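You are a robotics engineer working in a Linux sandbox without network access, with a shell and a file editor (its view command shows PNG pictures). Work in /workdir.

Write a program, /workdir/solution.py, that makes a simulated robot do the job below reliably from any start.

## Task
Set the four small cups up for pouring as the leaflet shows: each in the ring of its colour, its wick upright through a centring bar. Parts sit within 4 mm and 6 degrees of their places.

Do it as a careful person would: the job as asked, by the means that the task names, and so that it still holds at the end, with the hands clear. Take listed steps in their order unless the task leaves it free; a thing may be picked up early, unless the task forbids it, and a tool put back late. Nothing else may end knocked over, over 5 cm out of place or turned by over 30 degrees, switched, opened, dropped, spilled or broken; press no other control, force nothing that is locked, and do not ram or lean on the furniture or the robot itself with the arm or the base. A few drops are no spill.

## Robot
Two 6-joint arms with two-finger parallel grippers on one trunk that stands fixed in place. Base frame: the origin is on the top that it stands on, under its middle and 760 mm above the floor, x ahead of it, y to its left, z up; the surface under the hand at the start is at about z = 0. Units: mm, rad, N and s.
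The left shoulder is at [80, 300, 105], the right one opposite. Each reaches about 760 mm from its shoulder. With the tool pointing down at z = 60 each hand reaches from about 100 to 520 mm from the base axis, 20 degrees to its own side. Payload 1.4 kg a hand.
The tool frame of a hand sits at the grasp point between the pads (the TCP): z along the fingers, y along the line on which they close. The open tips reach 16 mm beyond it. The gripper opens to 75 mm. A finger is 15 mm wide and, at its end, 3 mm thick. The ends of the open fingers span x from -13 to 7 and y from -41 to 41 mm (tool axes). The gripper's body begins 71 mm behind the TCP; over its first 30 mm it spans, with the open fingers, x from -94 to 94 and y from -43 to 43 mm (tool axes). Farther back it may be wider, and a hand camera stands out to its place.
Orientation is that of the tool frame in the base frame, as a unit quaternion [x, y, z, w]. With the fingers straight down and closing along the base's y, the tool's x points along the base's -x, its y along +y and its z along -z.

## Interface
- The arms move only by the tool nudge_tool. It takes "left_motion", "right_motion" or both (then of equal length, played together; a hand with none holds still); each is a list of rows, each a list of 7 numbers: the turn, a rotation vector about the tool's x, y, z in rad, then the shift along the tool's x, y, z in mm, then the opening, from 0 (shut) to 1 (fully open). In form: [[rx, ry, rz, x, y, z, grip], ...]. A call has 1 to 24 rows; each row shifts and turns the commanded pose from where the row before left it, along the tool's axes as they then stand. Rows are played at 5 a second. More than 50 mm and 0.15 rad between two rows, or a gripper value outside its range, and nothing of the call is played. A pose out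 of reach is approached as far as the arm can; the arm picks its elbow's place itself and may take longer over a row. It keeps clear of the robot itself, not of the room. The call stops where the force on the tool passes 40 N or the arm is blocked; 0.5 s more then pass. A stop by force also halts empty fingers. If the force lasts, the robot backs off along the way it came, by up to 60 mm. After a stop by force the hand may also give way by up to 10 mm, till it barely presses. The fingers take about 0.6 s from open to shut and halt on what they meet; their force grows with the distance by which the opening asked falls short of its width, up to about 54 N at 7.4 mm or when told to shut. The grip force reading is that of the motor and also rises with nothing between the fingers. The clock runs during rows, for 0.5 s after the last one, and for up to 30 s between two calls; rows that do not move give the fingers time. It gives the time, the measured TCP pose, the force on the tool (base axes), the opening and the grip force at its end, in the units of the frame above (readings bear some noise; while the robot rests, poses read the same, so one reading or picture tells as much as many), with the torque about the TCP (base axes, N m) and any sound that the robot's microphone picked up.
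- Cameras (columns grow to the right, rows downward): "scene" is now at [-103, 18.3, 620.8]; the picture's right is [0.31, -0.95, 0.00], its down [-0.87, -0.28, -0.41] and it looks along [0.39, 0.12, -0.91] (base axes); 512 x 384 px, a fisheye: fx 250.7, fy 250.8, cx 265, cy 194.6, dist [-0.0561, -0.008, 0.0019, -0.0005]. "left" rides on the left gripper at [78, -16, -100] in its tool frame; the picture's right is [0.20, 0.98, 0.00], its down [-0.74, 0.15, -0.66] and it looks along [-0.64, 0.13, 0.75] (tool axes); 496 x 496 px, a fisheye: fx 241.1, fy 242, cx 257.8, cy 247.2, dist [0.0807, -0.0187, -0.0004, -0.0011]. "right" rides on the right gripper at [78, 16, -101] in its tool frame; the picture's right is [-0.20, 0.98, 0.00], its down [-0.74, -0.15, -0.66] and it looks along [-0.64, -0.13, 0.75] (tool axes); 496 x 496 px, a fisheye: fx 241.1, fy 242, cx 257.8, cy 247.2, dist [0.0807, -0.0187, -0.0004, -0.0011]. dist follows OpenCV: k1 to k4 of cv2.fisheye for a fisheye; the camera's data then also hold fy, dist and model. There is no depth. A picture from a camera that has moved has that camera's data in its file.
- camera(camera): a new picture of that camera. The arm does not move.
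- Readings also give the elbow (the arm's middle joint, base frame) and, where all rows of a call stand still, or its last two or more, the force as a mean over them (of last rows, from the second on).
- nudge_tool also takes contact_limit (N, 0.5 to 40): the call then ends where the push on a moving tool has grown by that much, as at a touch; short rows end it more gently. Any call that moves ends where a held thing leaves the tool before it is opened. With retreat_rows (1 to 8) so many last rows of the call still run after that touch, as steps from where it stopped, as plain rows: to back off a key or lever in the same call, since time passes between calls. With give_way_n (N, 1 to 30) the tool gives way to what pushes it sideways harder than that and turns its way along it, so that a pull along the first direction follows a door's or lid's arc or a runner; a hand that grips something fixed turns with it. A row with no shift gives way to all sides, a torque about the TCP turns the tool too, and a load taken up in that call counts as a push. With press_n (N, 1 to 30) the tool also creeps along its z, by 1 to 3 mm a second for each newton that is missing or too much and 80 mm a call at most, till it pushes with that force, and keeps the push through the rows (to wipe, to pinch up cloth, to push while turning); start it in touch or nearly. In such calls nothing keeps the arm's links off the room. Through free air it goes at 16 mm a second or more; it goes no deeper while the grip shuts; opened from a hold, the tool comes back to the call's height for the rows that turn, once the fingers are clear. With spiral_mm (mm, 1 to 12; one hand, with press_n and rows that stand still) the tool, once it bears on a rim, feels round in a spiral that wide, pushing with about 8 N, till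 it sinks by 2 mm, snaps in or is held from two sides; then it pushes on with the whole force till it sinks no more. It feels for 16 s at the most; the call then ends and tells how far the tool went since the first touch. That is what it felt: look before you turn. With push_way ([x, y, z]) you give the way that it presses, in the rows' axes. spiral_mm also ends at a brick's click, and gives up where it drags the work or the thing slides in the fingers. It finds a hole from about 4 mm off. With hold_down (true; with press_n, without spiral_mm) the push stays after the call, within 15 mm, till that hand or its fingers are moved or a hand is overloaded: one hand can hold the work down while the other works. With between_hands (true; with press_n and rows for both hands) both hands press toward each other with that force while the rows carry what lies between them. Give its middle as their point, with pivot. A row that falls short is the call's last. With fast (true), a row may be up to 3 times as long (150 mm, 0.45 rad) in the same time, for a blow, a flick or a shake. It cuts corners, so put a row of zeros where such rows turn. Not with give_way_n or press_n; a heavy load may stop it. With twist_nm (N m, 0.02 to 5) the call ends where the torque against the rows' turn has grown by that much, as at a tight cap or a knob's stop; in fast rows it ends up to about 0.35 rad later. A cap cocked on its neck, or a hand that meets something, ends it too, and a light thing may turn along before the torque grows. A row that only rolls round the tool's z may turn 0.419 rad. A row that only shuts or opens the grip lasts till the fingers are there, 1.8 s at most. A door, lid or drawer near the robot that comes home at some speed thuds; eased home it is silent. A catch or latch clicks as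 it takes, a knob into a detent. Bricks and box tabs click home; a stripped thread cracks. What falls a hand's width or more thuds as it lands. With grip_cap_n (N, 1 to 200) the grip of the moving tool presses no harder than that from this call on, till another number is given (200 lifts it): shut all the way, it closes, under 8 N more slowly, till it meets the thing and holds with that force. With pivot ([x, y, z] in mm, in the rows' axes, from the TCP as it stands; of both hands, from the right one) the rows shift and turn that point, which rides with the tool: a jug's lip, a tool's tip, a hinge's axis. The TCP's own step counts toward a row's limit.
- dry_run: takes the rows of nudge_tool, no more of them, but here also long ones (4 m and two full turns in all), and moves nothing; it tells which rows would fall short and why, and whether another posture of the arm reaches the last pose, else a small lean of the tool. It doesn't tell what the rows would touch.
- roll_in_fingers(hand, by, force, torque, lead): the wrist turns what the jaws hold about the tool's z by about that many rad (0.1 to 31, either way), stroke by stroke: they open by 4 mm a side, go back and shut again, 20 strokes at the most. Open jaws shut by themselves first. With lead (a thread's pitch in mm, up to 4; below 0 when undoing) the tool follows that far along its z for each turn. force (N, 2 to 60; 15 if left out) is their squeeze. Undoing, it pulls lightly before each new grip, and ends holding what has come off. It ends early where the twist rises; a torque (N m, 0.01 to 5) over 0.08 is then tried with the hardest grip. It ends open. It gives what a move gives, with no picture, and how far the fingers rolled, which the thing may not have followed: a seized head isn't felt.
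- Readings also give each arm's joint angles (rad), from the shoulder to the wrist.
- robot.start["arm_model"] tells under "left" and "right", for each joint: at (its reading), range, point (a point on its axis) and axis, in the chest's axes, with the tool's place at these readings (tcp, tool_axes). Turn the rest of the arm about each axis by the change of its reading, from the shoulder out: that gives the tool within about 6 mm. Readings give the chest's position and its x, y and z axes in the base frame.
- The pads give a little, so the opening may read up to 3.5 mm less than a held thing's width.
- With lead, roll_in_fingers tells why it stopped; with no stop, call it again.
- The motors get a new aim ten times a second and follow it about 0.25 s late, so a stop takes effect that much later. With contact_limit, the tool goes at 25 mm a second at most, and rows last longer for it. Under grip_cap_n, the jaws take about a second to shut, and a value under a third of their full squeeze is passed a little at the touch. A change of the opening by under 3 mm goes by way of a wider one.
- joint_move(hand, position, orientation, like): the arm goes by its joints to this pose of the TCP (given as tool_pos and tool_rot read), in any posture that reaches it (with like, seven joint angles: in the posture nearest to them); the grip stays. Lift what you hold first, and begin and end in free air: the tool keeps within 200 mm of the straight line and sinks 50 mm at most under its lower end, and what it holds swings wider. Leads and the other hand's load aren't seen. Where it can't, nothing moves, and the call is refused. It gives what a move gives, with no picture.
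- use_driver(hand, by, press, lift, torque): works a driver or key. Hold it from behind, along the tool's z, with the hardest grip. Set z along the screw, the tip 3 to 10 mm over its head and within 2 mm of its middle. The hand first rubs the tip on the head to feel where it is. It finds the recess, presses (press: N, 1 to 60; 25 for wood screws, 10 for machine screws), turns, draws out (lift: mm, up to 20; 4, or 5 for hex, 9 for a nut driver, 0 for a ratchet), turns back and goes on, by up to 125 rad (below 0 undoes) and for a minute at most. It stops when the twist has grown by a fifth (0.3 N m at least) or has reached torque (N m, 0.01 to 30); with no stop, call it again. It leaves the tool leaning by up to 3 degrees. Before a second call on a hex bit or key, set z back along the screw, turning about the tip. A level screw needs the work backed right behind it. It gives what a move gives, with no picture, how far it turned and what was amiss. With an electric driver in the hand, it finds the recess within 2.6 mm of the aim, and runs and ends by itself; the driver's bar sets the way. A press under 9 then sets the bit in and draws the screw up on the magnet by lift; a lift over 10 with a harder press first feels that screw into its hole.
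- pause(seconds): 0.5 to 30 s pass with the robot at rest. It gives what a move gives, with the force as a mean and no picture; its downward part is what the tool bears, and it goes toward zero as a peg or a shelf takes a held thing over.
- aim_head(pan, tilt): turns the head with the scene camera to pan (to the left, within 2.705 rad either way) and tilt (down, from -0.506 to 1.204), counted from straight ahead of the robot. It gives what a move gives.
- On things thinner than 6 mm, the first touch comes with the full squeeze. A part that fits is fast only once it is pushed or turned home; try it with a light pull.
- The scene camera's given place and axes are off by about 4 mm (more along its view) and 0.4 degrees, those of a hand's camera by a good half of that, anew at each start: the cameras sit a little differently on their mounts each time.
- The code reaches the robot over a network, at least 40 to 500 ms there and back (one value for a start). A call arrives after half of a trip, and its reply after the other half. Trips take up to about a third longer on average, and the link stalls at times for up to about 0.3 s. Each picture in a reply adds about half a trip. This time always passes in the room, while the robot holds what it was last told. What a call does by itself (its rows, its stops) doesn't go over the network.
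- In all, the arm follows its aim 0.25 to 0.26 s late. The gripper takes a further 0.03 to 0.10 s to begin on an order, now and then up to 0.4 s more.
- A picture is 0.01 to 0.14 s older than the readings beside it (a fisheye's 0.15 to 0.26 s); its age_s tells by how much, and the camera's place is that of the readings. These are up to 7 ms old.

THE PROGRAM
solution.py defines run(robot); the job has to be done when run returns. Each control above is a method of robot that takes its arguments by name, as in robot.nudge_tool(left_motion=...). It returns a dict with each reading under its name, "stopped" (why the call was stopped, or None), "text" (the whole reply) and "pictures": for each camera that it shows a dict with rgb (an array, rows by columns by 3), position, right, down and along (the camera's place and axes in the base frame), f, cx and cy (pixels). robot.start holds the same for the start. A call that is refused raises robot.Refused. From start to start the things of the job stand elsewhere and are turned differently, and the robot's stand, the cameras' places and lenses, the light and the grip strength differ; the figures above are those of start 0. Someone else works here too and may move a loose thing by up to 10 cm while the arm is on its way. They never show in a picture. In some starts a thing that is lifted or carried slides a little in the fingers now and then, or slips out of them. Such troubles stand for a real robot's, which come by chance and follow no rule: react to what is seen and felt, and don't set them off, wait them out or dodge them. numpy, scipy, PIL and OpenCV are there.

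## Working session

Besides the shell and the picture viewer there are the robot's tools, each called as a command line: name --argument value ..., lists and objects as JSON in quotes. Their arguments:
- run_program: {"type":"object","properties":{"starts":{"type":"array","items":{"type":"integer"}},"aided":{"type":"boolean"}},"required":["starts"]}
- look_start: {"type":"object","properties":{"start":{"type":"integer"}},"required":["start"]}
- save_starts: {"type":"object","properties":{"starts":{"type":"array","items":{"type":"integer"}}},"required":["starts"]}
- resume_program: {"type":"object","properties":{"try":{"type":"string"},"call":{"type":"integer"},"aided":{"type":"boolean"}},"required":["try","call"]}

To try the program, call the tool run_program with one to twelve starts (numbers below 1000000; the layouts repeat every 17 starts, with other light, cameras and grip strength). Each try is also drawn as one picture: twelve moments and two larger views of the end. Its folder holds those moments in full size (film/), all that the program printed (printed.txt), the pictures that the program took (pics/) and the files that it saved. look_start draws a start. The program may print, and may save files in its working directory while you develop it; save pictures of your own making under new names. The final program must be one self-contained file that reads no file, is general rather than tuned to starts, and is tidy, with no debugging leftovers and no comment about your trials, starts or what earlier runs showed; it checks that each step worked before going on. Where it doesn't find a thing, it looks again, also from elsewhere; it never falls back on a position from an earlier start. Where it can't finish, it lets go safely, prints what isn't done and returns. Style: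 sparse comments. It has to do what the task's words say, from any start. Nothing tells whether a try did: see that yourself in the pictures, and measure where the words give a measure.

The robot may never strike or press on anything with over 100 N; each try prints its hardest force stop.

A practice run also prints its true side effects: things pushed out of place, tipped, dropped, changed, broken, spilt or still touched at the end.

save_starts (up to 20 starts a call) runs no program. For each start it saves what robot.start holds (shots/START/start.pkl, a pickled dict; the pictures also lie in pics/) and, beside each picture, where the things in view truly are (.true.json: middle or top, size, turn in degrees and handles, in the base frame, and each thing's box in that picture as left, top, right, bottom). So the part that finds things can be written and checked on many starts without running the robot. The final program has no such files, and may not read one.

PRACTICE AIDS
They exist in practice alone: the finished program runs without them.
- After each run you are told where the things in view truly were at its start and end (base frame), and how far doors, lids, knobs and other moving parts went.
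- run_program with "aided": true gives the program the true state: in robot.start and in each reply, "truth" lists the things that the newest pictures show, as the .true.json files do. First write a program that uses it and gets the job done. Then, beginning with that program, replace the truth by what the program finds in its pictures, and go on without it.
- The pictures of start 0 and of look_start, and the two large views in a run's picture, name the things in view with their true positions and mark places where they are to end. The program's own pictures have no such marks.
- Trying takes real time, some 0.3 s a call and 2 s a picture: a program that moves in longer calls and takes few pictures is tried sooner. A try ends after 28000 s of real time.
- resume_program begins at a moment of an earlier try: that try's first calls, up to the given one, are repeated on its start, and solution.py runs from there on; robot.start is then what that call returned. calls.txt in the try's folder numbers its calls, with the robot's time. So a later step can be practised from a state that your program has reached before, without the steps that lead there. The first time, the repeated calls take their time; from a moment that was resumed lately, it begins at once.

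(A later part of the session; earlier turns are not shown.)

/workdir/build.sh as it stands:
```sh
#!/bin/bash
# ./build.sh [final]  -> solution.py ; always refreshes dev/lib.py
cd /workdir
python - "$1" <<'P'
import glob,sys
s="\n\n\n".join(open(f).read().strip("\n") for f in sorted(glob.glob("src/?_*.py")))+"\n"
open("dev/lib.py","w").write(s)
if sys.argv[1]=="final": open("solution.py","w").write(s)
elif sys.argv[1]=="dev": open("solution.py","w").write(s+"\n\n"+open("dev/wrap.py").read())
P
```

```bash
cd /workdir; cat src/a_geom.py src/b_view.py; cat dev/wrap.py
```

```text
"""Sets four casting cups up for pouring: cups into their rings, then wicks, then centring bars."""
from collections import namedtuple
from contextlib import suppress
from copy import copy
from itertools import product

import cv2
import numpy as np
from scipy.ndimage import gaussian_filter1d
from scipy.optimize import least_squares
from scipy.spatial.transform import Rotation

HANDS = ("left", "right")
SIDE = {"left": 1, "right": -1}
JOINTS = [0, 1, 3, 4, 5, 6]
X, Y, Z = np.eye(3)

# Sizes in mm. The jig's frame lies on its top, with x from the orange ring to the blue one.
RINGS = {"orange": (-1, 1), "blue": (1, 1), "green": (-1, -1), "pink": (1, -1)}
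RING_STEP, RING_R, JIG_HALF, JIG_TOP, POCKET, POCKET_R = 47.0, 35.8, 95.0, 28.0, 18.0, 24.6
RIM_R, RIM_Z = 25.0, 1.1
BOARD_HALF, BOARD_TOP = np.array([100.0, 130.0]), 9.0
CUP_H, CUP_FOOT, CUP_MOUTH, CUP_BEAD, CUP_FLOOR = 62.0, 21.0, 29.4, 1.2, 4.0
WICK_H, WICK_R, TAB_R = 85.5, 1.4, 10.0
BAR_L, BAR_W, BAR_H, BOSS_L, BOSS_H, HOLE_R, FUNNEL_R = 38.0, 8.0, 11.0, 24.0, 3.0, 2.5, 5.5


# ---------------------------------------------------------------- geometry

def unit(v):
    v = np.asarray(v, float)
    return v / (np.linalg.norm(v, axis=-1, keepdims=True) + 1e-12)


def dot(a, b):
    return (a * b).sum(-1)


def pose(rot=(0, 0, 0), pos=(0, 0, 0)):
    """Transforms from rotation vectors and positions; both broadcast."""
    rot, pos = np.broadcast_arrays(np.asarray(rot, float), np.asarray(pos, float))
    T = np.zeros(rot.shape[:-1] + (4, 4))
    T[..., :3, :3] = Rotation.from_rotvec(rot.reshape(-1, 3).copy()).as_matrix().reshape(rot.shape + (3,))
    T[..., :3, 3] = pos
    T[..., 3, 3] = 1
    return T


def shift(pos):
    T = np.zeros(np.shape(pos)[:-1] + (4, 4)) + np.eye(4)
    T[..., :3, 3] = pos
    return T


def turn(axis, degrees):
    return pose(np.radians(degrees)[..., None] * np.asarray(axis, float))


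def about(point, T):
    return shift(point) @ T @ shift(-np.asarray(point))


def from_axes(axes, pos):
    u, _, v = np.linalg.svd(np.array(axes, float).T)
    T = shift(pos)
    T[:3, :3] = u @ v
    return T


def inv(T):
    return np.linalg.inv(T)


def rotvec(T):
    return Rotation.from_matrix(T[..., :3, :3]).as_rotvec()


def spin(T, v):
    return np.asarray(v, float) @ np.swapaxes(T[..., :3, :3], -1, -2)


def apply(T, P):
    P = np.asarray(P, float)
    return spin(T, P) + (T[..., :3, 3] if P.ndim == 1 else T[..., None, :3, 3])


def angle(a, b):
    return np.degrees(np.arccos(np.clip(dot(unit(a), unit(b)), -1, 1)))


def heading(v):
    return np.degrees(np.arctan2(v[..., 1], v[..., 0]))


def align(a, b):
    """The least rotation that takes direction a to direction b."""
    return turn(unit(np.cross(a, b) + 1e-9 * X), angle(a, b))


def gap(P, start, end):
    """Distances of points from a line segment."""
    run = np.subtract(end, start)
    return np.linalg.norm(P - start - np.clip(dot(P - start, run) / dot(run, run), 0, 1)[..., None] * run, axis=-1)


def circle(n):
    a = (np.arange(n) + 0.5) * 2 * np.pi / n
    return np.c_[np.cos(a), np.sin(a), np.zeros(n)]


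def grid(*axes):
    return np.stack(np.meshgrid(*axes, indexing="ij"), -1).reshape(-1, len(axes)).astype(float)


def ramp(v, low, high):
    return np.clip((v - low) / (high - low), 0, 1)


def tool_pose(pos, yaw, pitch, roll=0.0):
    """Fingers down, then leaning forward by pitch with the camera behind them."""
    return shift(pos) @ turn(Z, yaw) @ turn(Y, 180 - np.asarray(pitch, float)) @ turn(Z, roll)


class Chain:
    """One arm's kinematics: a vertical joint, three level ones, then the wrist's yaw and roll."""

    def __init__(self, start, hand):
        model = start["arm_model"][hand]
        chest = from_axes(start["chest axes"], start["chest position"])
        self.limits = np.array(model["range"])[JOINTS]
        self.zero = np.array(model["at"])[JOINTS]
        self.point = apply(chest, np.array(model["point"])[JOINTS])
        self.axis = unit(spin(chest, np.array(model["axis"])[JOINTS]))
        self.tool = chest @ from_axes(model["tool_axes"], model["tcp"])
        level = np.array([0, 0, np.pi / 2, 0, np.pi / 2, 0])
        self.tool, self.point, self.axis = self.links(level)
        self.zero = level
        self.base = self.point[0] * [1, 1, 0]
        self.wrist = np.array([self.point[4, 0], self.point[4, 1], self.point[5, 2]])

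    def links(self, q):
        """The tool's pose, and a point and the axis of each joint."""
        steps = pose((np.asarray(q) - self.zero)[..., None] * self.axis)
        steps[..., :3, 3] = self.point - (steps[..., :3, :3] @ self.point[..., None])[..., 0]
        T = np.broadcast_to(np.eye(4), steps.shape[:-3] + (4, 4))
        points, axes = [], []
        for j in range(6):
            points.append(apply(T, self.point[j]))
            axes.append(spin(T, self.axis[j]))
            T = T @ steps[..., j, :, :]
        return T @ self.tool, np.stack(points, -2), np.stack(axes, -2)

    def forward(self, q):
        return self.links(q)[0]

    def inverse(self, T):
        """Joint angles for tool poses, elbow up; NaN where a pose is out of reach."""
        T = T @ inv(self.tool)
        wrist = apply(T, self.wrist) - self.base
        yaw = np.arctan2(wrist[..., 1], wrist[..., 0])
        local = pose(-yaw[..., None] * Z) @ T
        ahead = local[..., :3, 0]
        pitch = np.arctan2(-ahead[..., 2], ahead[..., 0])
        pitch = np.where(pitch < -np.pi / 2, pitch + 2 * np.pi, pitch)
        swing = np.arcsin(np.clip(ahead[..., 1], -1, 1))
        rest = pose(-swing[..., None] * Z) @ pose(-pitch[..., None] * Y) @ local
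        roll = np.arctan2(rest[..., 2, 1], rest[..., 1, 1])
        flat = [complex(p[0] - self.base[0], p[2]) for p in (*self.point[1:4], self.wrist)]
        upper, fore, hand = np.diff(flat)
        goal = np.hypot(wrist[..., 0], wrist[..., 1]) + 1j * wrist[..., 2] - flat[0] - hand * np.exp(-1j * pitch)
        cos = (abs(goal) ** 2 + abs(upper) ** 2 - abs(fore) ** 2) / (2 * abs(goal) * abs(upper))
        lift = np.angle(goal) + np.arccos(np.where(abs(cos) < 0.9999, cos, np.nan))
        lean = np.angle(upper) - lift
        bend = np.angle(fore) - np.angle(goal - abs(upper) * np.exp(1j * lift))
        sense = np.sign(self.axis[range(6), [2, 1, 1, 1, 2, 0]])
        q = np.stack([yaw, lean, bend - lean, pitch - bend, swing, roll], -1)
        return self.zero + sense * ((q + np.pi) % (2 * np.pi) - np.pi)

    def margin(self, q):
        return np.nan_to_num(np.minimum(q - self.limits[:, 0], self.limits[:, 1] - q).min(-1), nan=-1.0)
# The hand cameras' mounts; by joint, the lead that a command needs over friction, bare and under load,
# and the share of that lead by which the drive gives.
MOUNTS = {"left": pose([-0.5991, -0.4881, 1.3039], [78.2, -16.2, -100.3]),
          "right": pose([-0.5147, -0.6330, 1.6901], [78.2, 16.2, -100.3])}
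LEAD = np.array([[9, 4, 2, 24, 16, 17], [0, 25, 26, 15, 15, 0]]) / 1000
GIVE = np.array([-0.33, -0.04, -0.02, -0.05, -0.16, -0.1])
FULL = 75.0

# What the robot keeps apart: balls on the left hand (tool frame, with radii), and rods for the mast and its foot.
BALLS = np.array([[5, 42, 10, 4], [-13, 33, -24, 27], [-78, 49, -64, 20], [3, 64, -61, 6], [-84, 22, -91, 22]])
BALLS = np.vstack([BALLS, BALLS * [1, -1, 1, 1], [[-44, 0, -110, 36], [-42, 0, -174, 36], [83, -20, -116, 17]]])
MAST = [((36, 0, 0), (-195, 0, 600), 22), ((0, 0, 0), (0, 0, 23), 54)]


def box(low, high, step):
    """Points on the faces of a box."""
    P = grid(*[np.linspace(a, b, int(np.ceil((b - a) / step)) + 1) for a, b in zip(low, high)])
    return P[((P == low) | (P == high)).any(1)]


def hand_parts(hand, width):
    """Convex parts of a hand in its tool frame: two fingers, body, wrist and camera."""
    levels = np.array([16, 11, 6, 0, -7, -14, -22, -30, -38, -46, -54, -62.0])
    backs = np.interp(-levels, [-16, -6, 36, 62], [-3, -13, -47, -92])
    thick = np.interp(-levels, [-16, 14, 55], [3, 7, 24])
    finger = np.vstack([box((b, width / 2, z), (7, width / 2 + t, z), 9) for z, b, t in zip(levels, backs, thick)])
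    wrist = np.vstack([circle(16) * 36 + [-44, 0, z] for z in range(-110, -230, -16)])
    camera = box((64, -31, -128), (96, -1, -94), 11) * [1, SIDE[hand], 1]
    return [finger, finger * [1, -1, 1], box((-94, -45, -101), (10, 45, -68), 14), wrist, camera]


# ---------------------------------------------------------------- pictures

class View:
    """A fisheye picture, its camera's pose, its colour maps and the pixels that nothing known hides."""

    def __init__(self, picture, T):
        self.T = T
        self.holes = []
        self.focal = np.array([picture["f"], picture["fy"]])
        self.middle = np.array([picture["cx"], picture["cy"]])
        self.lens = np.r_[picture["dist"][::-1], 1]
        self.rgb = cv2.GaussianBlur(picture["rgb"].astype(np.float32), (0, 0), 0.5)
        light = self.rgb.mean(-1)
        self.open = cv2.erode(np.float32(cv2.blur(light, (9, 9)) > 6), np.ones((15, 15)))
        red, green, blue = cv2.split(self.rgb / (3 * light[..., None] + 30))
        a, b = red - green, green - blue
        around = cv2.medianBlur(np.uint8(light), 9).astype(np.float32)
        self.maps = {
            "green": ramp(b - a, 0.12, 0.22) * ramp(-a, 0, 0.04) * ramp(a + b, 0, 0.04),
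            "orange": ramp(b, 0.125, 0.19) * ramp(a, -0.02, 0.02),
            "pink": ramp(a - b, 0.035, 0.08) * ramp(-b, -0.01, 0.015) * ramp(a, 0, 0.03) * ramp(-a, -0.26, -0.21),
            "blue": ramp(-a, 0.075, 0.13) * ramp(-b, 0, 0.03) * ramp(b - a, 0.01, 0.04),
            "pale": ramp(-np.hypot(a, b), -0.07, -0.035),
            "slate": ramp(-a - b, -0.04, 0.03),
            "wood": 16 * b,
            "wood spots": 16 * (b - cv2.blur(b, (25, 25))) * (a > 0) * (b > 0.06),
            "thin": 6 * np.abs(light - around) / (around + 20),
            "shade": -2 * np.log(light + 15),
        }

    @property
    def eye(self):
        return self.T[:3, 3]

    def project(self, P):
        c = (P - self.eye) @ self.T[:3, :3]
        r = np.hypot(c[..., 0], c[..., 1]) + 1e-9
        t = np.arctan2(r, c[..., 2])
        t *= np.polyval(self.lens, np.minimum(t * t, 2))
        return self.middle + self.focal * c[..., :2] * (t / r)[..., None]

    def rays(self, uv):
        d = (uv - self.middle) / self.focal
        r = t = np.linalg.norm(d, axis=-1, keepdims=True) + 1e-9
        for _ in range(8):
            t = r / np.polyval(self.lens, t * t)
        return spin(self.T, np.concatenate([d * np.sin(t) / r, np.cos(t)], -1))

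    def on_level(self, uv, z):
        rays = self.rays(uv)
        return self.eye + rays * ((z - self.eye[2]) / np.minimum(rays[..., 2], -0.02))[..., None]

    def sample(self, image, uv):
        image = self.maps[image] if isinstance(image, str) else image
        n = uv.size // 2
        table = np.resize(np.float32(uv), (n // 1024 + 1, 1024, 2))
        values = cv2.remap(image, table, None, cv2.INTER_LINEAR)
        return values.reshape((-1,) + image.shape[2:])[:n].reshape(uv.shape[:-1] + image.shape[2:])

    def probe(self, image, P):
        """An image's values at points in the room, and whether the points are in sight."""
        uv = self.project(P)
        return self.sample(image, uv), self.sample(self.open, uv) * ~self.buried(P)

    def buried(self, P):
        """Whether points lie so deep in a round hole that its rim hides them."""
        hidden = np.zeros(P.shape[:-1], bool)
        for middle, radius in self.holes:
            depth = middle[2] - P[..., 2:]
            crossing = P + (self.eye - P) * depth / (self.eye[2] - P[..., 2:])
            hidden |= ((depth[..., 0] > 0) & (np.linalg.norm((P - middle)[..., :2], axis=-1) < radius + 0.5)
                       & (np.linalg.norm(crossing - middle, axis=-1) > radius - 1.5))
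        return hidden

    def seen_from(self, T):
        view = copy(self)
        view.T = T
        return view

    def narrowed(self, share):
        """This view as if the room were widened along y, so that what is pressed to that share looks whole."""
        T = self.T.copy()
        T[1] *= [share, share, share, 1 / share]
        return self.seen_from(T)

    def without(self, parts, margin=2):
        """This view with the outlines of convex parts blanked."""
        view = copy(self)
        view.open = self.open.copy()
        for P in parts:
            P = P[(P - self.eye) @ self.T[:3, 2] > 5]
            if len(P) > 2:
                outline = cv2.convexHull(np.int32(np.round(self.project(P))))
                cv2.fillConvexPoly(view.open, outline, 0)
                cv2.polylines(view.open, [outline], True, 0, 2 * margin)
        return view


def ridge(middle, left, right):
    """How far a colour stands out from both of its neighbours, as a share of their brightness."""
    return np.sqrt(np.maximum(dot(middle - left, middle - right), 0)) / ((left + right).mean(-1) / 2 + 25)


def find_edges(view, P, along, out, cue, reach):
    """For points on a model's edges: the picture's matching edge point, the normal and a weight."""
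    uv = view.project(P)
    tangent = unit(view.project(P + 0.1 * along) - uv)
    normal = tangent[:, ::-1] * [1, -1]
    normal *= np.where(dot(view.project(P + 0.1 * out) - uv, normal) < 0, -1, 1)[:, None]
    steps = np.arange(-reach - 5, reach + 5.1, 0.5)
    line = uv[:, None] + steps[:, None] * normal[:, None]
    rgb = sum(view.sample(view.rgb, line + k * tangent[:, None]) for k in (-1, 0, 1)) / 3
    if cue == "ridge":
        half = np.clip(WICK_R * view.focal[0] / np.linalg.norm(P - view.eye, axis=1).mean(), 0.5, 3)
        rgb = gaussian_filter1d(rgb, half, axis=1)
        gap = int(2 * half + 3.5)
        response = strength = ridge(rgb, np.roll(rgb, gap, 1), np.roll(rgb, -gap, 1))
    else:
        response = np.linalg.norm(gaussian_filter1d(rgb, 1.3, axis=1, order=1), axis=-1)
        strength = 5 * response / (rgb.mean((1, 2))[:, None] + 25)
    strength = strength / (strength + 0.08)
    if cue in view.maps:
        value = view.sample(cue, line)
        strength = strength * ramp(np.roll(value, 4, 1) - np.roll(value, -4, 1), 0.03, 0.35)
    before, after = np.roll(response, 1, 1), np.roll(response, -1, 1)
    clear = view.sample(view.open, line) > 0.9
    strength = strength * (response >= before) * (response > after) * (np.abs(steps) <= reach) * clear
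    pick = np.arange(len(P)), np.argmax(strength * np.exp(-(steps / reach) ** 2), 1)
    fine = 0.25 * (before - after)[pick] / np.minimum((before + after - 2 * response)[pick], -1e-6)
    seen = clear[:, len(steps) // 2]
    return uv + normal * (steps[pick[1]] + np.clip(fine, -0.3, 0.3))[:, None], normal, strength[pick] * seen, seen


Fit = namedtuple("Fit", "T support seen information")


def fit_edges(sights, T, slack, pivot=None, reaches=(6, 4, 3, 2, 2)):
    """Fits a pose to edges in pictures.

    sights lists (thing, its pose in the fitted frame, view); slack is T's spread in mm and in degrees about pivot.
    """
    pivot = apply(T, sights[0][0].middle) if pivot is None else pivot
    scale = np.r_[slack[:3], np.radians(slack[3:])]

    def moved(x):
        return about(pivot, pose((x * scale)[..., 3:], (x * scale)[..., :3])) @ T

    x = np.zeros(6)
    for reach in reaches:
        matches = []
        for thing, seat, view in sights:
            now = moved(x) @ seat
            for P, along, out, cue, weight in thing.edges(apply(inv(now), view.eye)):
                bare = ~view.buried(apply(now, P))
                if bare.any():
                    along, out = (spin(now, np.broadcast_to(v, P.shape)[bare]) for v in (along, out))
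                    uv, normal, *rates = find_edges(view, apply(now, P[bare]), along, out, cue, reach)
                    weights = weight * np.linalg.norm(np.cross(along, unit(apply(now, P[bare]) - view.eye)), axis=1)
                    matches.append((view, apply(seat, P[bare]), uv, normal, weights * np.array([*rates, bare[bare]])))
        if not matches:
            return Fit(T, 0.0, 0.0, np.zeros((6, 6)))
        strength, seen, weights = np.hstack([match[-1] for match in matches])
        for _ in range(3):
            tries = moved(x + np.vstack([np.zeros(6), 1e-3 * np.eye(6)]))
            errors = np.hstack([dot(view.project(apply(tries, P)) - uv, normal) for view, P, uv, normal, _ in matches])
            J = (errors[1:] - errors[0]) / 1e-3
            trust = strength / (1 + (errors[0] / (0.5 * reach)) ** 2) ** 2 / (0.35 * reach) ** 2
            information = (J * trust) @ J.T + np.eye(6)
            x = x - np.linalg.solve(information, (J * trust) @ errors[0] + x)
    support = (strength * np.exp(-errors[0] ** 2)).sum() / (seen.sum() + 1e-6)
    return Fit(moved(x), support, seen.sum() / weights.sum(), information / np.outer(scale, scale))


def fit_one(thing, views, T, slack, **options):
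    return fit_edges([(thing, np.eye(4), view) for view in views], T, slack, **options)


def climb(thing, views, T, spread, rng, settle=lambda T: T, keep=120, rounds=9):
    """Improves the most promising of many poses by random steps; returns them best first, with scores."""
    def rate(T):
        return sum(thing.score(view, T) for view in views) / len(views) + thing.likelihood(T)

    T = T[np.argsort(-rate(T))[:keep]]
    for k in range(rounds):
        x = rng.normal(size=(len(T), 24, 6)) * (rng.random((len(T), 24, 6)) < 0.6) * spread * 0.78 ** k
        x[:, 0] = 0
        tries = settle(about(apply(T, thing.middle)[:, None], pose(np.radians(x[..., 3:]), x[..., :3])) @ T[:, None])
        scores = rate(tries.reshape(-1, 4, 4)).reshape(len(T), -1)
        T, scores = tries[np.arange(len(T)), scores.argmax(1)], scores.max(1)
    order = np.argsort(-scores)
    return T[order], scores[order]


def propose(thing, view, near, radius, rng, settle, count):
    """Resting poses that put some point of a thing on pixels that look like it."""
    weight = np.clip(view.maps[thing.seed] - 0.25, 0, 0.5) * view.open
    uv = np.argwhere(weight > 0)[:, ::-1]
    close = np.linalg.norm(view.on_level(uv, thing.middle[2])[:, :2] - near[:2], axis=1) < radius + 60
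    if not close.any():
        return np.zeros((0, 4, 4))
    chance = np.float64(weight[weight > 0][close])
    uv = rng.choice(uv[close], count, p=chance / chance.sum())
    T = turn(Z, rng.uniform(0, 360, count)) @ rng.choice(thing.rests, count)
    spots = rng.choice(thing.spots, count)[:, None]
    for _ in range(3):
        P = apply(T, spots)[:, 0]
        T[:, :3, 3] += view.on_level(uv, P[:, 2]) - P
        T = settle(T)
    return T[np.linalg.norm(apply(T, thing.middle)[:, :2] - near[:2], axis=1) < radius]
# ================= development logging only
import pickle as _pk, time as _tm, traceback as _tb
CHEAT = True; MAXCALLS = 640
np.set_printoptions(precision=1, suppress=True, linewidth=200)
_L = dict(calls=[], looks=[], fits=[]); _S = dict(n=0, t=0, job=None, truth=None); _TR = []
_NAMES = {'small casting cup': Cup, 'short waxed wick': Wick, 'wick centring bar': Bar}
def _say(*a): _TR.append(f"[{_S['n']:3d} {_S['t']:5.0f}] " + ' '.join(map(str, a)))
def _strip(r):
    r = dict(r); r['pictures'] = {k: {a: b for a, b in p.items() if a != 'rgb'} for k, p in (r.get('pictures') or {}).items()}
    return r
class _Spy:
    def __init__(s, robot): s.r = robot; s.start = robot.start; s.Refused = robot.Refused
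    def __getattr__(s, name):
        f = getattr(s.r, name)
        def call(**k):
            if _S['n'] > MAXCALLS: raise RuntimeError('dev call limit')
            reply = f(**k); _S['n'] += 1; _S['t'] = reply.get('time_s', _S['t']) or 0
            if name == 'camera': _S['truth'] = reply.get('truth')
            _L['calls'].append((name, k, _strip(reply)))
            if reply.get('stopped'): _say('!! STOPPED', reply['stopped'])
            for line in reply.get('text', '').split('\n'):
                if any(w in line.lower() for w in ('sound', 'short', 'heard', 'thud')) and 'waxed' not in line: _say('!! TEXT', line[:200])
            return reply
        return call
def _tag(t):
    w = _S['job'].world
    return t.name if isinstance(t, (Cup, Jig)) else t.name + str([x for x in (w.wicks, w.bars, w.boards, [t]) if t in x][0].index(t))
def _vs(t, T=None):
    T = t.T if T is None else T
    if T is None: return ''
    c = apply(T, t.middle); s = f'at {c} tilt {angle(T[:3, 2], Z):.0f} yaw {heading(T[:3, 0]):.0f}'
    tr = [x for x in _S['truth'] or [] if _NAMES.get(x['name']) is type(t) or (isinstance(t, Jig) and x['name'] == 'pouring jig')]
    if tr:
        x = min(tr, key=lambda x: np.linalg.norm(np.array(x['centre']) - c))
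        s += f" | err {c - x['centre'] - (14 * Z if isinstance(t, Jig) else 0)} true tilt {x.get('tilt')} yaw {x.get('yaw')}"
    return s
def _snap():
    j = _S['job']; w = j.world
    return dict(floor=w.floor, jig=w.jig.T, boards=[b.T for b in w.boards], loose=[(t.T, t.sure, t.ring) for t in w.loose],
                held=w.loose.index(w.held) if w.held else None, seat=j.seat, taken=j.taken)
def _hook(cls, name, before=None, after=None):
    f = getattr(cls, name)
    def g(*a, **k):
        if before: before(*a, **k)
        r = f(*a, **k)
        if after: after(r, *a, **k)
        return r
    setattr(cls, name, g)
_fe = fit_edges
def fit_edges(*a, **k):
    r = _S['fit'] = _fe(*a, **k); _S.setdefault('all', []).append(r); return r
def _last(): f = _S.get('fit'); return f'sup {f.support:.2f} seen {f.seen:.2f}' if f else ''
def _desc(p):
    if p.cost == np.inf: return 'no plan'
    q, m = p.arm.solve(p.tool)
    return f"{p.arm.hand} c{p.cost:.1f} {p.tool[:3, 3]} lean {angle(p.tool[:3, 2], -Z):.0f} j6 {np.degrees(q[4]):.0f} j7 {np.degrees(q[5]):.0f} m{m:.2f} final={p.final}"
_search = World.search
def _cheat(s, t, view, near, radius):
    if isinstance(t, Cup) or not _S['truth']: return _search(s, t, view, near, radius)
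    for x in sorted([x for x in _S['truth'] if _NAMES.get(x['name']) is type(t)], key=lambda x: np.linalg.norm(x['centre'] - near)):
        c = np.array(x['centre'], float)
        if np.linalg.norm(c - view.eye) > 420 or any(o.sure and type(o) is type(t) and np.linalg.norm(o.centre - c) < 14 for o in s.known(t)): continue
        Ts = [shift(c) @ turn(Z, x['yaw']) @ turn(a, x['tilt']) @ shift(-t.middle) for a in ((X, -X, Y, -Y) if x['tilt'] > 2 else (X,))]
        t.T = Ts[0]; v = s.toward(t, view)
        f = max([s.refine(t, [v], s.nudged(t, [v], T)) for T in Ts], key=lambda f: f.support)
        t.T, t.sure = (f.T if np.linalg.norm(apply(f.T, t.middle) - c) < 14 else Ts[0]), True
        return True
    return False
if CHEAT: World.search = _cheat
_hook(Job, '__init__', after=lambda r, s, *a: _S.update(job=s))
_hook(Arm, 'look', after=lambda r, s: _L['looks'].append(dict(n=_S['n'], hand=s.hand, tool=s.tool, mount=s.mount, width=s.width, errors=s.errors, reading=s.reading, command=s.command, truth=_S['truth'], **_snap())))
_hook(Job, 'overview', after=lambda r, s: _L['looks'].append(dict(n=_S['n'], hand='scene', T=r.T, joints=[a.joints for a in s.arms], truth=_S['truth'], **_snap())))
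_hook(World, 'refine', after=lambda r, *a: _S.update(fit=max(r, _S.get('best') or r, key=lambda f: f.support), best=max(r, _S.get('best') or r, key=lambda f: f.support)))
_hook(World, 'track', before=lambda *a, **k: _S.update(best=None), after=lambda r, s, t, v, *a, **k: _say('   track', _tag(t), bool(r), _last(), _vs(t)))
_hook(World, 'search', after=lambda r, s, t, *a: _say('   search', _tag(t), r, _vs(t) if r else ''))
_hook(World, 'level', after=lambda r, s, *a: _say('   level', f'{s.floor:.1f}', _last()))
_hook(World, 'track_jig', after=lambda r, s, v: _say('   jig', r, _last(), _vs(s.jig)))
_hook(Job, 'feel', before=lambda *a: _S.update(all=[]), after=lambda r, s, arm, v: _say('   feel', 'sup', *[f'{f.support:.2f}' for f in _S['all']], f'w {arm.width:.1f} seat {s.seat[:3, 3]} z {s.seat[:3, 2] * 100}', _vs(s.world.held, arm.tool @ s.seat)))
_hook(Job, 'fetch', before=lambda s, pl, p: _say('FETCH', _tag(pl.thing), '->', pl.ring, _desc(p), _vs(pl.thing)))
_hook(Job, 'deliver', before=lambda s: _say('DELIVER'), after=lambda r, s: _say('  => ring', s.planner.thing.ring, 'in jig', apply(inv(s.world.jig.T), s.planner.thing.T[:3, 3])))
_hook(World, 'judge', after=lambda r, s, t, ring, v: _say('   judge', _tag(t), r, t.ring, len(v), 'in jig', apply(inv(s.place(t, ring)), t.centre) - t.middle, _last()))
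_hook(Job, 'approach', after=lambda p, *a: _say('  approached', _desc(p)))
_hook(Job, 'explore', before=lambda s, w, *a: _say('EXPLORE', [_tag(t) for t in w if not t.sure]) if not all(t.sure for t in w) else 0)
_hook(Job, 'recover', before=lambda s, *a: _say('RECOVER', _tb.format_exc().strip().split('\n')[-1]))
_hook(Job, 'calibrate', after=lambda r, s: _say('CALIBRATED', _vs(s.world.jig), '\n', *[a.errors * 1000 for a in s.arms]))
_hook(Arm, 'move', after=lambda r, s, *a, **k: _L.setdefault('moves', []).append((_S['n'], s.hand, s.command, s.reading, s.gains.copy(), s.motors_for(np.atleast_2d([l for l in a if len(l[0])][-1][0])[-1]) if any(len(l[0]) for l in a) else None, s.motors)))
_hook(Arm, 'aim', after=lambda r, s, T, p, *a, **k: _say('   aimed', s.miss(T, p)))
_hook(Arm, 'grip', after=lambda r, s, *a, **k: _say('   grip', round(a[0]), f'w {s.width:.1f}', 'f', _L['calls'][-1][2].get(s.hand + '_gripper_force')))
_run = run; _print = print
def print(*a): _say('PRINT', *a); _S['last'] = a
def run(robot):
    t0 = _tm.process_time()
    try: _run(_Spy(robot))
    except BaseException: _print(_tb.format_exc()[-(30 if _S['n'] > MAXCALLS else 900):])
    _print(*_S.get('last', ''))
    _say('END cpu', _tm.process_time() - t0)
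    _L['start'] = _strip(robot.start); _L['end'] = _snap(); _L['clutter'] = np.uint8(_S['job'].world.clutter / 15)
    _pk.dump(_L, open('log.pkl', 'wb')); open('trace.txt', 'w').write('\n'.join(_TR) + '\n')
```

```bash
cd /workdir; ./build.sh; cd dev; cat tr.sh; cat rl.py; ./tr.sh 017_start6 470 650 170 | cut -c1-190 | head -90
```

```text
#!/bin/bash
# tr.sh run from to : compact trace (only the thing being handled)
awk -F'[][ ]+' -v a=$2 -v b=$3 '$2>=a && $2<=b' /workdir/runs/$1/trace.txt | awk '/FETCH/{n=$0; sub(/.*FETCH /,"",n); sub(/ .*/,"",n)} !/ track / || index($0," track " n " ")' | grep -v "search.*False\|DELIVER" | sed -E 's/\[ +/[/g; s/ +/ /g; s/ yaw -?[0-9.]+$//; s/true tilt/tt/; s/ final=False//' | cut -c1-${4:-175}
from util import *
import os
class Run:
    def __init__(s,name):
        s.dir=glob.glob(f'/workdir/runs/{name}')[0]; s.L=pickle.load(open(s.dir+'/log.pkl','rb'))
        s.calls=s.L['calls']; s.looks={l['n']:l for l in s.L['looks']}; s.start=s.L['start']
        s.files=dict(zip([i+1 for i,c in enumerate(s.calls) if c[0]=='camera'],sorted(glob.glob(s.dir+'/pics/*.png'))[3:]))
    def pic(s,n):
        name,k,r=s.calls[n-1]; c=k['camera']; p=dict(r['pictures'][c])
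        p['rgb']=cv2.imread(s.files[n])[...,::-1].copy(); return p
    def views(s,n):
        l=s.looks[n]
        if l['hand']=='scene':
            v=View(s.pic(n),l['T']); R=type('R',(),dict(start=s.start))
            return v,v.without([P for h,q in zip(HANDS,l['joints']) for P in Arm(R,h).outline(q)])
        v=View(s.pic(n),l['tool']@l['mount'])
        return v,v.without([apply(l['tool'],P) for P in hand_parts(l['hand'],l['width'])[:4]],3)
    def world(s,n):
        l=s.looks[n] if n else s.L['end']; W=World([Chain(s.start,h).base for h in HANDS]); W.jig.T=l['jig']; W.floor=l.get('floor',l['boards'][0][2,3]-9)
        for T in l['boards']: b=Board(); b.T=T.copy(); W.boards.append(b)
        for t,x in zip(W.loose,l['loose']): t.T,t.sure,t.ring=x[:3]
        W.held=None if l['held'] is None else W.loose[l['held']]
        W.clutter=np.float32(s.L['clutter'])*15; W.depth=CELL*cv2.distanceTransform(np.uint8(W.clutter>0),cv2.DIST_L2,3)
        return W
    def img(s,n):
        im=s.pic(n)['rgb']; return label(np.ascontiguousarray(im[::-1,::-1] if im.shape[0]==496 else im),str(n),20)
if __name__=='__main__':
    r=Run(sys.argv[1]); ns=list(map(int,sys.argv[2:])); mont([r.img(n) for n in ns],min(len(ns),3),'/workdir/dev/m.png',1 if len(ns)<7 else .8)
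[470 965] aimed [0.4 -0.2 -0.8]
[471 968] grip 0 w 15.8 f 16.1
[473 970] feel sup 0.76 0.56 0.56 0.65 w 15.8 seat [17.2 -0.5 17. ] z [-16.7 1.5 -98.6] at [516.8 -429.8 31.6] tilt 2 yaw -28 | err [6.8 -9.8 -0.4] tt 0
[476 978] feel sup 0.70 0.58 0.59 0.59 w 15.8 seat [17.2 -0.5 17. ] z [-16.6 0.6 -98.6] at [272.7 -214. 164. ] tilt 4 yaw 95 | err [8.7 -4. -2. ] tt 3
[476 978] jig True sup 0.65 seen 0.48 at [226.1 -169.9 27.7] tilt 1 yaw -85 | err [10.1 -4.9 -0.3] tt 0
[478 980] feel sup 0.73 0.56 0.49 0.58 w 15.8 seat [17.4 -0.4 16.8] z [-16.7 0.4 -98.6] at [276.7 -209.1 112.3] tilt 1 yaw 96 | err [7.7 -2.1 -1.7] tt 1
[478 980] jig True sup 0.62 seen 0.47 at [226.6 -167. 27.4] tilt 1 yaw -85 | err [10.6 -2. -0.6] tt 0
[478 980] approached right c0.4 [274.7 -195.7 88.8] lean 10 j6 82 j7 -65 m0.36 final=True
[479 982] aimed [-0.3 -0.2 0.2]
[483 988] aimed [-1.2 -0.4 1.4]
[484 990] grip 19 w 24.5 f 0.0
[486 993] grip 75 w 75.2 f 0.1
[487 993] jig True sup 0.66 seen 0.50 at [224.9 -168.4 27.4] tilt 1 yaw -85 | err [8.9 -3.4 -0.6] tt 0
[487 993] judge bar3 True blue 1 in jig [0.2 -0.7 0.4] sup 0.52 seen 1.00
[487 993] => ring blue in jig [47.2 46.3 41.4]
[492 1011] jig True sup 0.66 seen 0.52 at [224.7 -168.2 27.9] tilt 1 yaw -86 | err [8.7 -3.2 -0.1] tt 0
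[492 1011] judge bar0 False None 1 in jig [3.6 0.2 -0.5] sup 0.62 seen 1.00
[492 1011] judge bar1 True green 1 in jig [-0.2 -0.1 -2.4] sup 0.45 seen 1.00
[492 1011] judge bar2 True orange 1 in jig [2.7 -0.2 -1. ] sup 0.48 seen 0.74
[492 1011] judge bar3 False None 1 in jig [-0.8 -2.9 3.1] sup 0.64 seen 0.76
[492 1011] judge orange cup True orange 1 in jig [0.3 0.5 -0.3] sup 0.71 seen 0.73
[492 1011] judge blue cup True blue 1 in jig [0.1 -0.4 0.1] sup 0.69 seen 0.52
[492 1011] judge green cup True green 1 in jig [0.1 1. -1.2] sup 0.74 seen 0.77
[492 1011] judge pink cup True pink 1 in jig [0.7 0. -0.2] sup 0.73 seen 0.71
[495 1019] jig True sup 0.67 seen 0.44 at [224.6 -169.7 26.7] tilt 1 yaw -86 | err [8.6 -4.7 -1.3] tt 0
[495 1019] judge bar0 False None 2 in jig [2.9 -0.7 1.7] sup 0.58 seen 1.00
[495 1019] judge bar3 True blue 2 in jig [0.4 -1.3 1.3] sup 0.46 seen 0.44
[498 1029] jig True sup 0.71 seen 0.54 at [224.3 -166.8 28.2] tilt 1 yaw -85 | err [8.3 -1.8 0.2] tt 0
[498 1029] judge bar0 False None 3 in jig [3. -0.7 1.6] sup 0.59 seen 1.00
[501 1037] jig True sup 0.63 seen 0.45 at [225.2 -170.6 26.6] tilt 1 yaw -86 | err [9.2 -5.6 -1.4] tt 0
[501 1037] judge bar0 False None 4 in jig [3.1 -0.8 1.7] sup 0.56 seen 1.00
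[504 1045] jig True sup 0.70 seen 0.54 at [224.6 -166.1 27.6] tilt 1 yaw -85 | err [8.6 -1.1 -0.4] tt 0
[504 1045] judge bar0 False None 4 in jig [3.1 -0.8 1.7] sup 0.60 seen 1.00
[507 1054] jig True sup 0.59 seen 0.43 at [226.1 -170.6 26.9] tilt 1 yaw -85 | err [10.1 -5.6 -1.1] tt 0
[507 1054] judge bar0 False None 4 in jig [2.7 -1.2 2.1] sup 0.57 seen 1.00
[510 1062] jig True sup 0.70 seen 0.54 at [224.5 -167.4 27.9] tilt 1 yaw -86 | err [8.5 -2.4 -0.1] tt 0
[510 1062] judge bar0 False None 4 in jig [2.7 -1.2 2.3] sup 0.61 seen 1.00
[513 1070] jig True sup 0.63 seen 0.42 at [224.8 -170.8 26.9] tilt 1 yaw -86 | err [8.8 -5.8 -1.1] tt 0
[513 1070] judge bar0 False None 4 in jig [2.8 -1.1 2.2] sup 0.60 seen 1.00
[516 1078] jig True sup 0.68 seen 0.52 at [224.1 -166.3 27.2] tilt 1 yaw -85 | err [8.1 -1.3 -0.8] tt 0
[516 1078] judge bar0 False None 4 in jig [2.9 -1.2 2.1] sup 0.62 seen 1.00
[519 1086] jig True sup 0.59 seen 0.44 at [225.9 -171.3 27.2] tilt 1 yaw -86 | err [9.9 -6.3 -0.8] tt 0
[519 1086] judge bar0 False None 4 in jig [2.8 -1.3 2.3] sup 0.61 seen 1.00
[521 1089] jig True sup 0.65 seen 0.45 at [224.7 -170.6 27.9] tilt 1 yaw -86 | err [8.7 -5.6 -0.1] tt 0
[521 1089] judge bar0 False None 1 in jig [2. 0.1 3.2] sup 0.63 seen 1.00
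[524 1097] jig True sup 0.68 seen 0.55 at [226.4 -166.6 27.7] tilt 1 yaw -85 | err [10.4 -1.6 -0.3] tt 0
[524 1097] judge bar0 False None 2 in jig [3.1 -0.8 1.6] sup 0.65 seen 1.00
[527 1104] jig True sup 0.59 seen 0.46 at [224.1 -170.7 27.2] tilt 1 yaw -86 | err [8.1 -5.7 -0.8] tt 0
[527 1104] judge bar0 False None 3 in jig [2.7 -1. 2. ] sup 0.61 seen 1.00
[527 1104] FETCH bar0 -> pink right c3.1 [179.4 -213.4 90.1] lean 14 j6 78 j7 -58 m0.15 at [180.5 -223.5 77. ] tilt 1 yaw -84 | err [6.5 -3.5 0. ] tt 3
[532 1123] jig True sup 0.66 seen 0.51 at [226.1 -168.8 28.8] tilt 0 yaw -85 | err [10.1 -3.8 0.8] tt 0
[532 1123] track bar0 True sup 0.57 seen 1.00 at [182.7 -222.6 76.9] tilt 0 yaw -84 | err [8.7 -2.6 -0.1] tt 3
[534 1125] jig True sup 0.68 seen 0.46 at [226. -168.6 28.1] tilt 0 yaw -86 | err [10. -3.6 0.1] tt 0
[534 1125] track bar0 True sup 0.59 seen 1.00 at [182.4 -219.8 73.6] tilt 0 yaw -85 | err [8.4 0.2 -3.4] tt 3
[536 1128] jig True sup 0.66 seen 0.47 at [225.5 -167.9 28.3] tilt 1 yaw -85 | err [9.5 -2.9 0.3] tt 0
[536 1128] track bar0 True sup 0.60 seen 1.00 at [182.1 -220. 73.6] tilt 0 yaw -84 | err [8.1 -0. -3.4] tt 3
[536 1128] approached right c3.0 [179.9 -198.2 86.7] lean 15 j6 78 j7 -54 m0.23
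[538 1131] aimed [-0.6 -1. 0.9]
[542 1137] aimed [-0.6 0.8 -0.5]
[543 1140] grip 0 w 15.6 f 15.6
[545 1142] feel sup 0.71 0.51 0.43 0.47 w 15.6 seat [24.8 -0.2 14.3] z [-29.4 0.4 -95.6] at [182.2 -218.3 100.9] tilt 3 yaw 95 | err [8.2 -1.3 -2.1] tt 4
[547 1144] feel sup 0.53 0.40 0.32 0.39 w 15.6 seat [25.3 -0.2 13.6] z [-29.7 1.1 -95.5] at [184.9 -216.9 165.1] tilt 9 yaw 95 | err [8.9 -2.9 -0.9] tt 8
[547 1144] jig True sup 0.72 seen 0.46 at [225.5 -169.4 27.6] tilt 0 yaw -85 | err [9.5 -4.4 -0.4] tt 0
[549 1146] feel sup 0.66 0.50 0.52 0.47 w 15.6 seat [25. -0.2 13.6] z [-30.3 0.8 -95.3] at [184.6 -220.1 114. ] tilt 0 yaw 95 | err [7.6 -2.1 -1. ] tt 0
[549 1146] jig True sup 0.66 seen 0.46 at [226.8 -168.5 28.3] tilt 1 yaw -85 | err [10.8 -3.5 0.3] tt 0
[549 1146] approached right c0.4 [182. -200. 89.4] lean 18 j6 74 j7 -57 m0.22 final=True
[552 1150] aimed [-1.5 -0.3 -0.7]
[553 1153] aimed [-0.5 -0.2 0.6]
[554 1155] grip 19 w 24.5 f 0.1
[556 1159] grip 75 w 75.1 f 0.0
[557 1159] jig True sup 0.67 seen 0.53 at [225.7 -167.5 28.2] tilt 1 yaw -85 | err [9.7 -2.5 0.2] tt 0
[557 1159] track bar0 True sup 0.61 seen 1.00 at [183.2 -219.1 74.9] tilt 0 yaw -85 | err [8.2 -2.1 -0.1] tt 0
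[557 1159] judge bar0 True pink 1 in jig [0.2 0. 0.1] sup 0.49 seen 1.00
[557 1159] => ring pink in jig [47.3 -46.9 41.1]
[562 1176] jig True sup 0.66 seen 0.51 at [225.4 -167.9 28.6] tilt 1 yaw -86 | err [9.4 -2.9 0.6] tt 0
[562 1176] track bar0 True sup 0.71 seen 1.00 at [182.8 -218.8 75.3] tilt 0 yaw -85 | err [7.8 -1.8 0.3] tt 0
[562 1176] judge bar0 True pink 1 in jig [0.4 0.2 -0.6] sup 0.41 seen 0.53
[562 1176] judge bar1 False None 1 in jig [-0.1 -0.2 -3.4] sup 0.55 seen 1.00
[562 1176] judge bar2 False None 1 in jig [3.4 1. -2.3] sup 0.63 seen 0.99
[562 1176] judge bar3 True blue 1 in jig [1.1 0.1 -0. ] sup 0.51 seen 0.72
[562 1176] judge orange cup True orange 1 in jig [0.3 0.4 -0.1] sup 0.76 seen 0.74
[562 1176] judge blue cup True blue 1 in jig [0.2 -0.6 0.5] sup 0.70 seen 0.67
[562 1176] judge green cup True green 1 in jig [0.2 0.9 -1.5] sup 0.73 seen 0.76
[562 1176] judge pink cup True pink 1 in jig [0.6 0.4 -0.1] sup 0.70 seen 0.70
[564 1183] jig True sup 0.63 seen 0.50 at [224.3 -170.2 27.5] tilt 0 yaw -86 | err [8.3 -5.2 -0.5] tt 0
[564 1183] judge bar1 True green 2 in jig [-0.2 -1.2 -0.2] sup 0.53 seen 0.92
[564 1183] judge bar2 False None 2 in jig [1.7 -2.9 1.8] sup 0.51 seen 0.98
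[567 1193] jig True sup 0.67 seen 0.48 at [223.8 -166.8 27.7] tilt 1 yaw -85 | err [7.8 -1.8 -0.3] tt 0
[567 1193] judge bar2 False None 3 in jig [2.3 -2.6 1.7] sup 0.58 seen 1.00
[570 1202] jig True sup 0.60 seen 0.48 at [225.4 -168.7 27. ] tilt 0 yaw -86 | err [9.4 -3.7 -1. ] tt 0
```

```bash
cd /workdir/dev; cat wk.py; python wk.py '017*' bar 1.8 | cut -c1-200 | tail -40
```

```text
"""wk.py runs kind : error budget of final placements"""
from rl import *
import re
np.set_printoptions(precision=1,suppress=True,linewidth=200,formatter={'float':'{:5.1f}'.format})
KIND={'wick':'waxed','bar':'centring','cup':'casting cup'}
def placements(pat,kind):
  for d in sorted(glob.glob('/workdir/runs/'+pat),key=lambda s:int(s.split('start')[-1])):
    r=Run(d.split('/')[-1]); cur=None; ap=None
    for l in open(d+'/trace.txt'):
        m=re.match(r'\[ *(\d+) +\d+\] *(.*)',l)
        if not m: continue
        n,t=int(m[1]),m[2]
        if t.startswith('FETCH'): cur=re.match(r'FETCH (.*?) -> (\w+) (\w)',t); n0=n; ap=None; aims=[]
        if t.startswith('approached') and 'final=False' in t and ap is None: pk=n
        if t.startswith('approached') and 'final=True' in t: ap=n; aims=[]
        if t.startswith('feel'): fe=t
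        if t.startswith('jig'): jg=t
        if t.startswith('aimed'): aims.append(np.array(t[7:-1].split(),float))
        if t.startswith('grip') and ap and kind in cur[1]:
            yield dict(r=r,s=d.split('start')[-1],n0=n0,pk=pk,ap=ap,rel=n,ring=cur[2],name=cur[1],fe=fe,jg=jg,aims=aims); ap=None
def err(t): 
    m=re.search(r'err \[(.*?)\]',t); return np.array(m[1].split(),float) if m else np.full(3,np.nan)
def near(tr,kind,p):
    c=[x for x in tr or [] if KIND[kind] in x['name'] and 'board' not in x['name']]
    return min(c,key=lambda x:np.linalg.norm(np.array(x['centre'])-p)) if c else None
if __name__=='__main__':
  kind=sys.argv[2]; R=[]
  for p in placements(sys.argv[1],kind):
    r=p['r']; l=r.looks[p['ap']]; e=err(p['fe'])-err(p['jg']); eye=(l['tool']@l['mount'])[:3,3]; foot=(l['tool']@l['seat'])[:3,3]
    s=unit(foot-eye); fw=unit(s*[1,1,0]); sd=np.cross(Z,fw); B=np.array([fw,sd,Z])
    jig=[x for x in l['truth'] if x['name']=='pouring jig'][0]; at=apply(shift([*jig['centre'][:2],28])@turn(Z,jig['yaw']),Jig.rings[p['ring']])
    z={'wick':57,'bar':75,'cup':41}[kind]; at[2]=z
    a,b=(near(r.calls[n-1][2].get('truth'),kind,at) for n in (p['rel']-1,p['rel']+1))
    if not a or np.linalg.norm(a['centre']-at)>25 or np.isnan(e).any(): continue
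    fin=B@(b['centre']-at); pre=B@(a['centre']-at); onjig=np.linalg.norm(r.looks[p['pk']]['tool'][:2,3]-at[:2])<30
    R.append(np.r_[B@e,e@s,B@p['aims'][-1],pre,fin,np.hypot(*fin[:2])])
    if np.hypot(*fin[:2])>float(sys.argv[3]): print(f"{p['s']:>2} {p['n0']:3d} {l['hand'][0]}{'J' if onjig else ' '} sight{angle(s,-Z):3.0f} est-err",B@e,'aim',B@p['aims'][-1],'pre',pre,f"t{a['tilt']:.0f}",'fin',fin[:2])
  R=np.array(R); print(len(R),'est(f,s,z,sight) aim pre fin\n',R.mean(0),'\n',R.std(0))
 0 408 r  sight 45 est-err [  2.2  -0.4  -1.3] aim [ -0.2  -1.0   0.0] pre [ -2.8  -2.4   1.0] t1 fin [ -1.4  -4.2]
 2 365 l  sight 32 est-err [  4.6   0.1  -5.0] aim [  0.2   0.8  -0.1] pre [ -4.3   0.5   6.0] t2 fin [ -2.3   0.2]
 3 329 r  sight 39 est-err [ -0.1  -0.6  -2.0] aim [  0.3   0.1   0.5] pre [ -2.2  -2.2   2.0] t0 fin [ -2.2  -2.2]
 3 352 r  sight 48 est-err [  2.5  -1.0  -2.8] aim [  0.1   0.0   0.0] pre [ -2.0  -2.1   3.0] t3 fin [ -1.0  -1.9]
 4 317 r  sight 33 est-err [ -2.2   1.4  -1.4] aim [ -1.0   0.3  -0.3] pre [ -3.5   0.1   2.0] t2 fin [ -2.5   0.2]
 4 497 r  sight 53 est-err [  1.8   2.2  -0.9] aim [ -0.9  -0.2   0.1] pre [ -3.5   1.2   3.0] t3 fin [ -3.5   1.2]
 4 523 r  sight 23 est-err [  3.5   0.1  -3.5] aim [ -4.5  -5.9   5.4] pre [ -4.6  -4.0  23.0] t51 fin [ 15.1   3.6]
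 4 557 r  sight 33 est-err [  0.0  -1.1  -2.0] aim [ -1.0  -0.2   0.0] pre [ -4.5  -1.0   2.0] t1 fin [ -3.6   0.1]
 6 394 r  sight 30 est-err [  1.3   0.7  -1.5] aim [ -0.9   0.6   0.6] pre [  0.2   0.9  22.0] t46 fin [ -2.7   0.4]
 6 429 r  sight 28 est-err [  2.2   2.2  -3.3] aim [ -0.6  -0.0   0.1] pre [ -3.3  -0.4   2.0] t2 fin [ -3.3  -0.4]
 9 339 r  sight 31 est-err [  2.2  -0.0  -1.1] aim [ -0.2   0.1   0.5] pre [ -3.8  -0.4   2.0] t2 fin [ -3.8  -0.4]
 9 375 r  sight 41 est-err [  0.4   0.2  -2.0] aim [ -0.7  -0.9   0.2] pre [ -1.7  -0.9   2.0] t1 fin [ -1.7  -0.9]
 9 452 r  sight 64 est-err [  0.7   0.4  -2.9] aim [  0.0   0.3  -0.7] pre [ -1.5   0.5   2.0] t1 fin [  0.2   1.9]
 9 520 rJ sight 31 est-err [ -0.5  -0.6   0.5] aim [ -0.8  -0.1   0.3] pre [ -1.6  -0.5   1.0] t2 fin [ -2.3   1.4]
10 359 r  sight 41 est-err [  0.3  -1.2  -0.6] aim [  1.2  -2.2   1.4] pre [ -0.5  -3.1   3.0] t2 fin [ -0.5  -3.1]
10 419 r  sight 65 est-err [  1.8   0.0  -0.5] aim [ -2.7   0.4   0.0] pre [ -5.0  -1.5   2.0] t4 fin [ -5.4  -0.6]
15 309 r  sight 30 est-err [ -0.5  -1.5  -1.5] aim [  1.1  -1.0   1.1] pre [ -2.2  -2.6   4.0] t1 fin [ -1.5  -1.3]
15 348 rJ sight 32 est-err [ -3.4  -0.6   4.8] aim [  5.5  -3.0   1.6] pre [  4.2  -4.6   7.0] t20 fin [-37.4  85.4]
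15 385 r  sight 68 est-err [  1.1   0.1   0.9] aim [ -0.2   1.2  -0.2] pre [ -4.8  -0.7   3.0] t4 fin [  6.2  57.2]
15 424 r  sight 29 est-err [  0.9  -0.7  -1.2] aim [ -3.9   2.2   1.2] pre [ -8.4   0.5   6.0] t2 fin [ -8.9  39.4]
50 est(f,s,z,sight) aim pre fin
 [  0.8   0.3  -1.3   1.6  -0.1  -0.2   0.5  -1.9  -0.6   2.9  -1.4   3.5  -1.0   5.7] 
 [  1.7   1.3   1.5   1.9   1.3   1.2   1.0   2.1   1.4   4.3   6.0  15.2   8.6  15.8]
```

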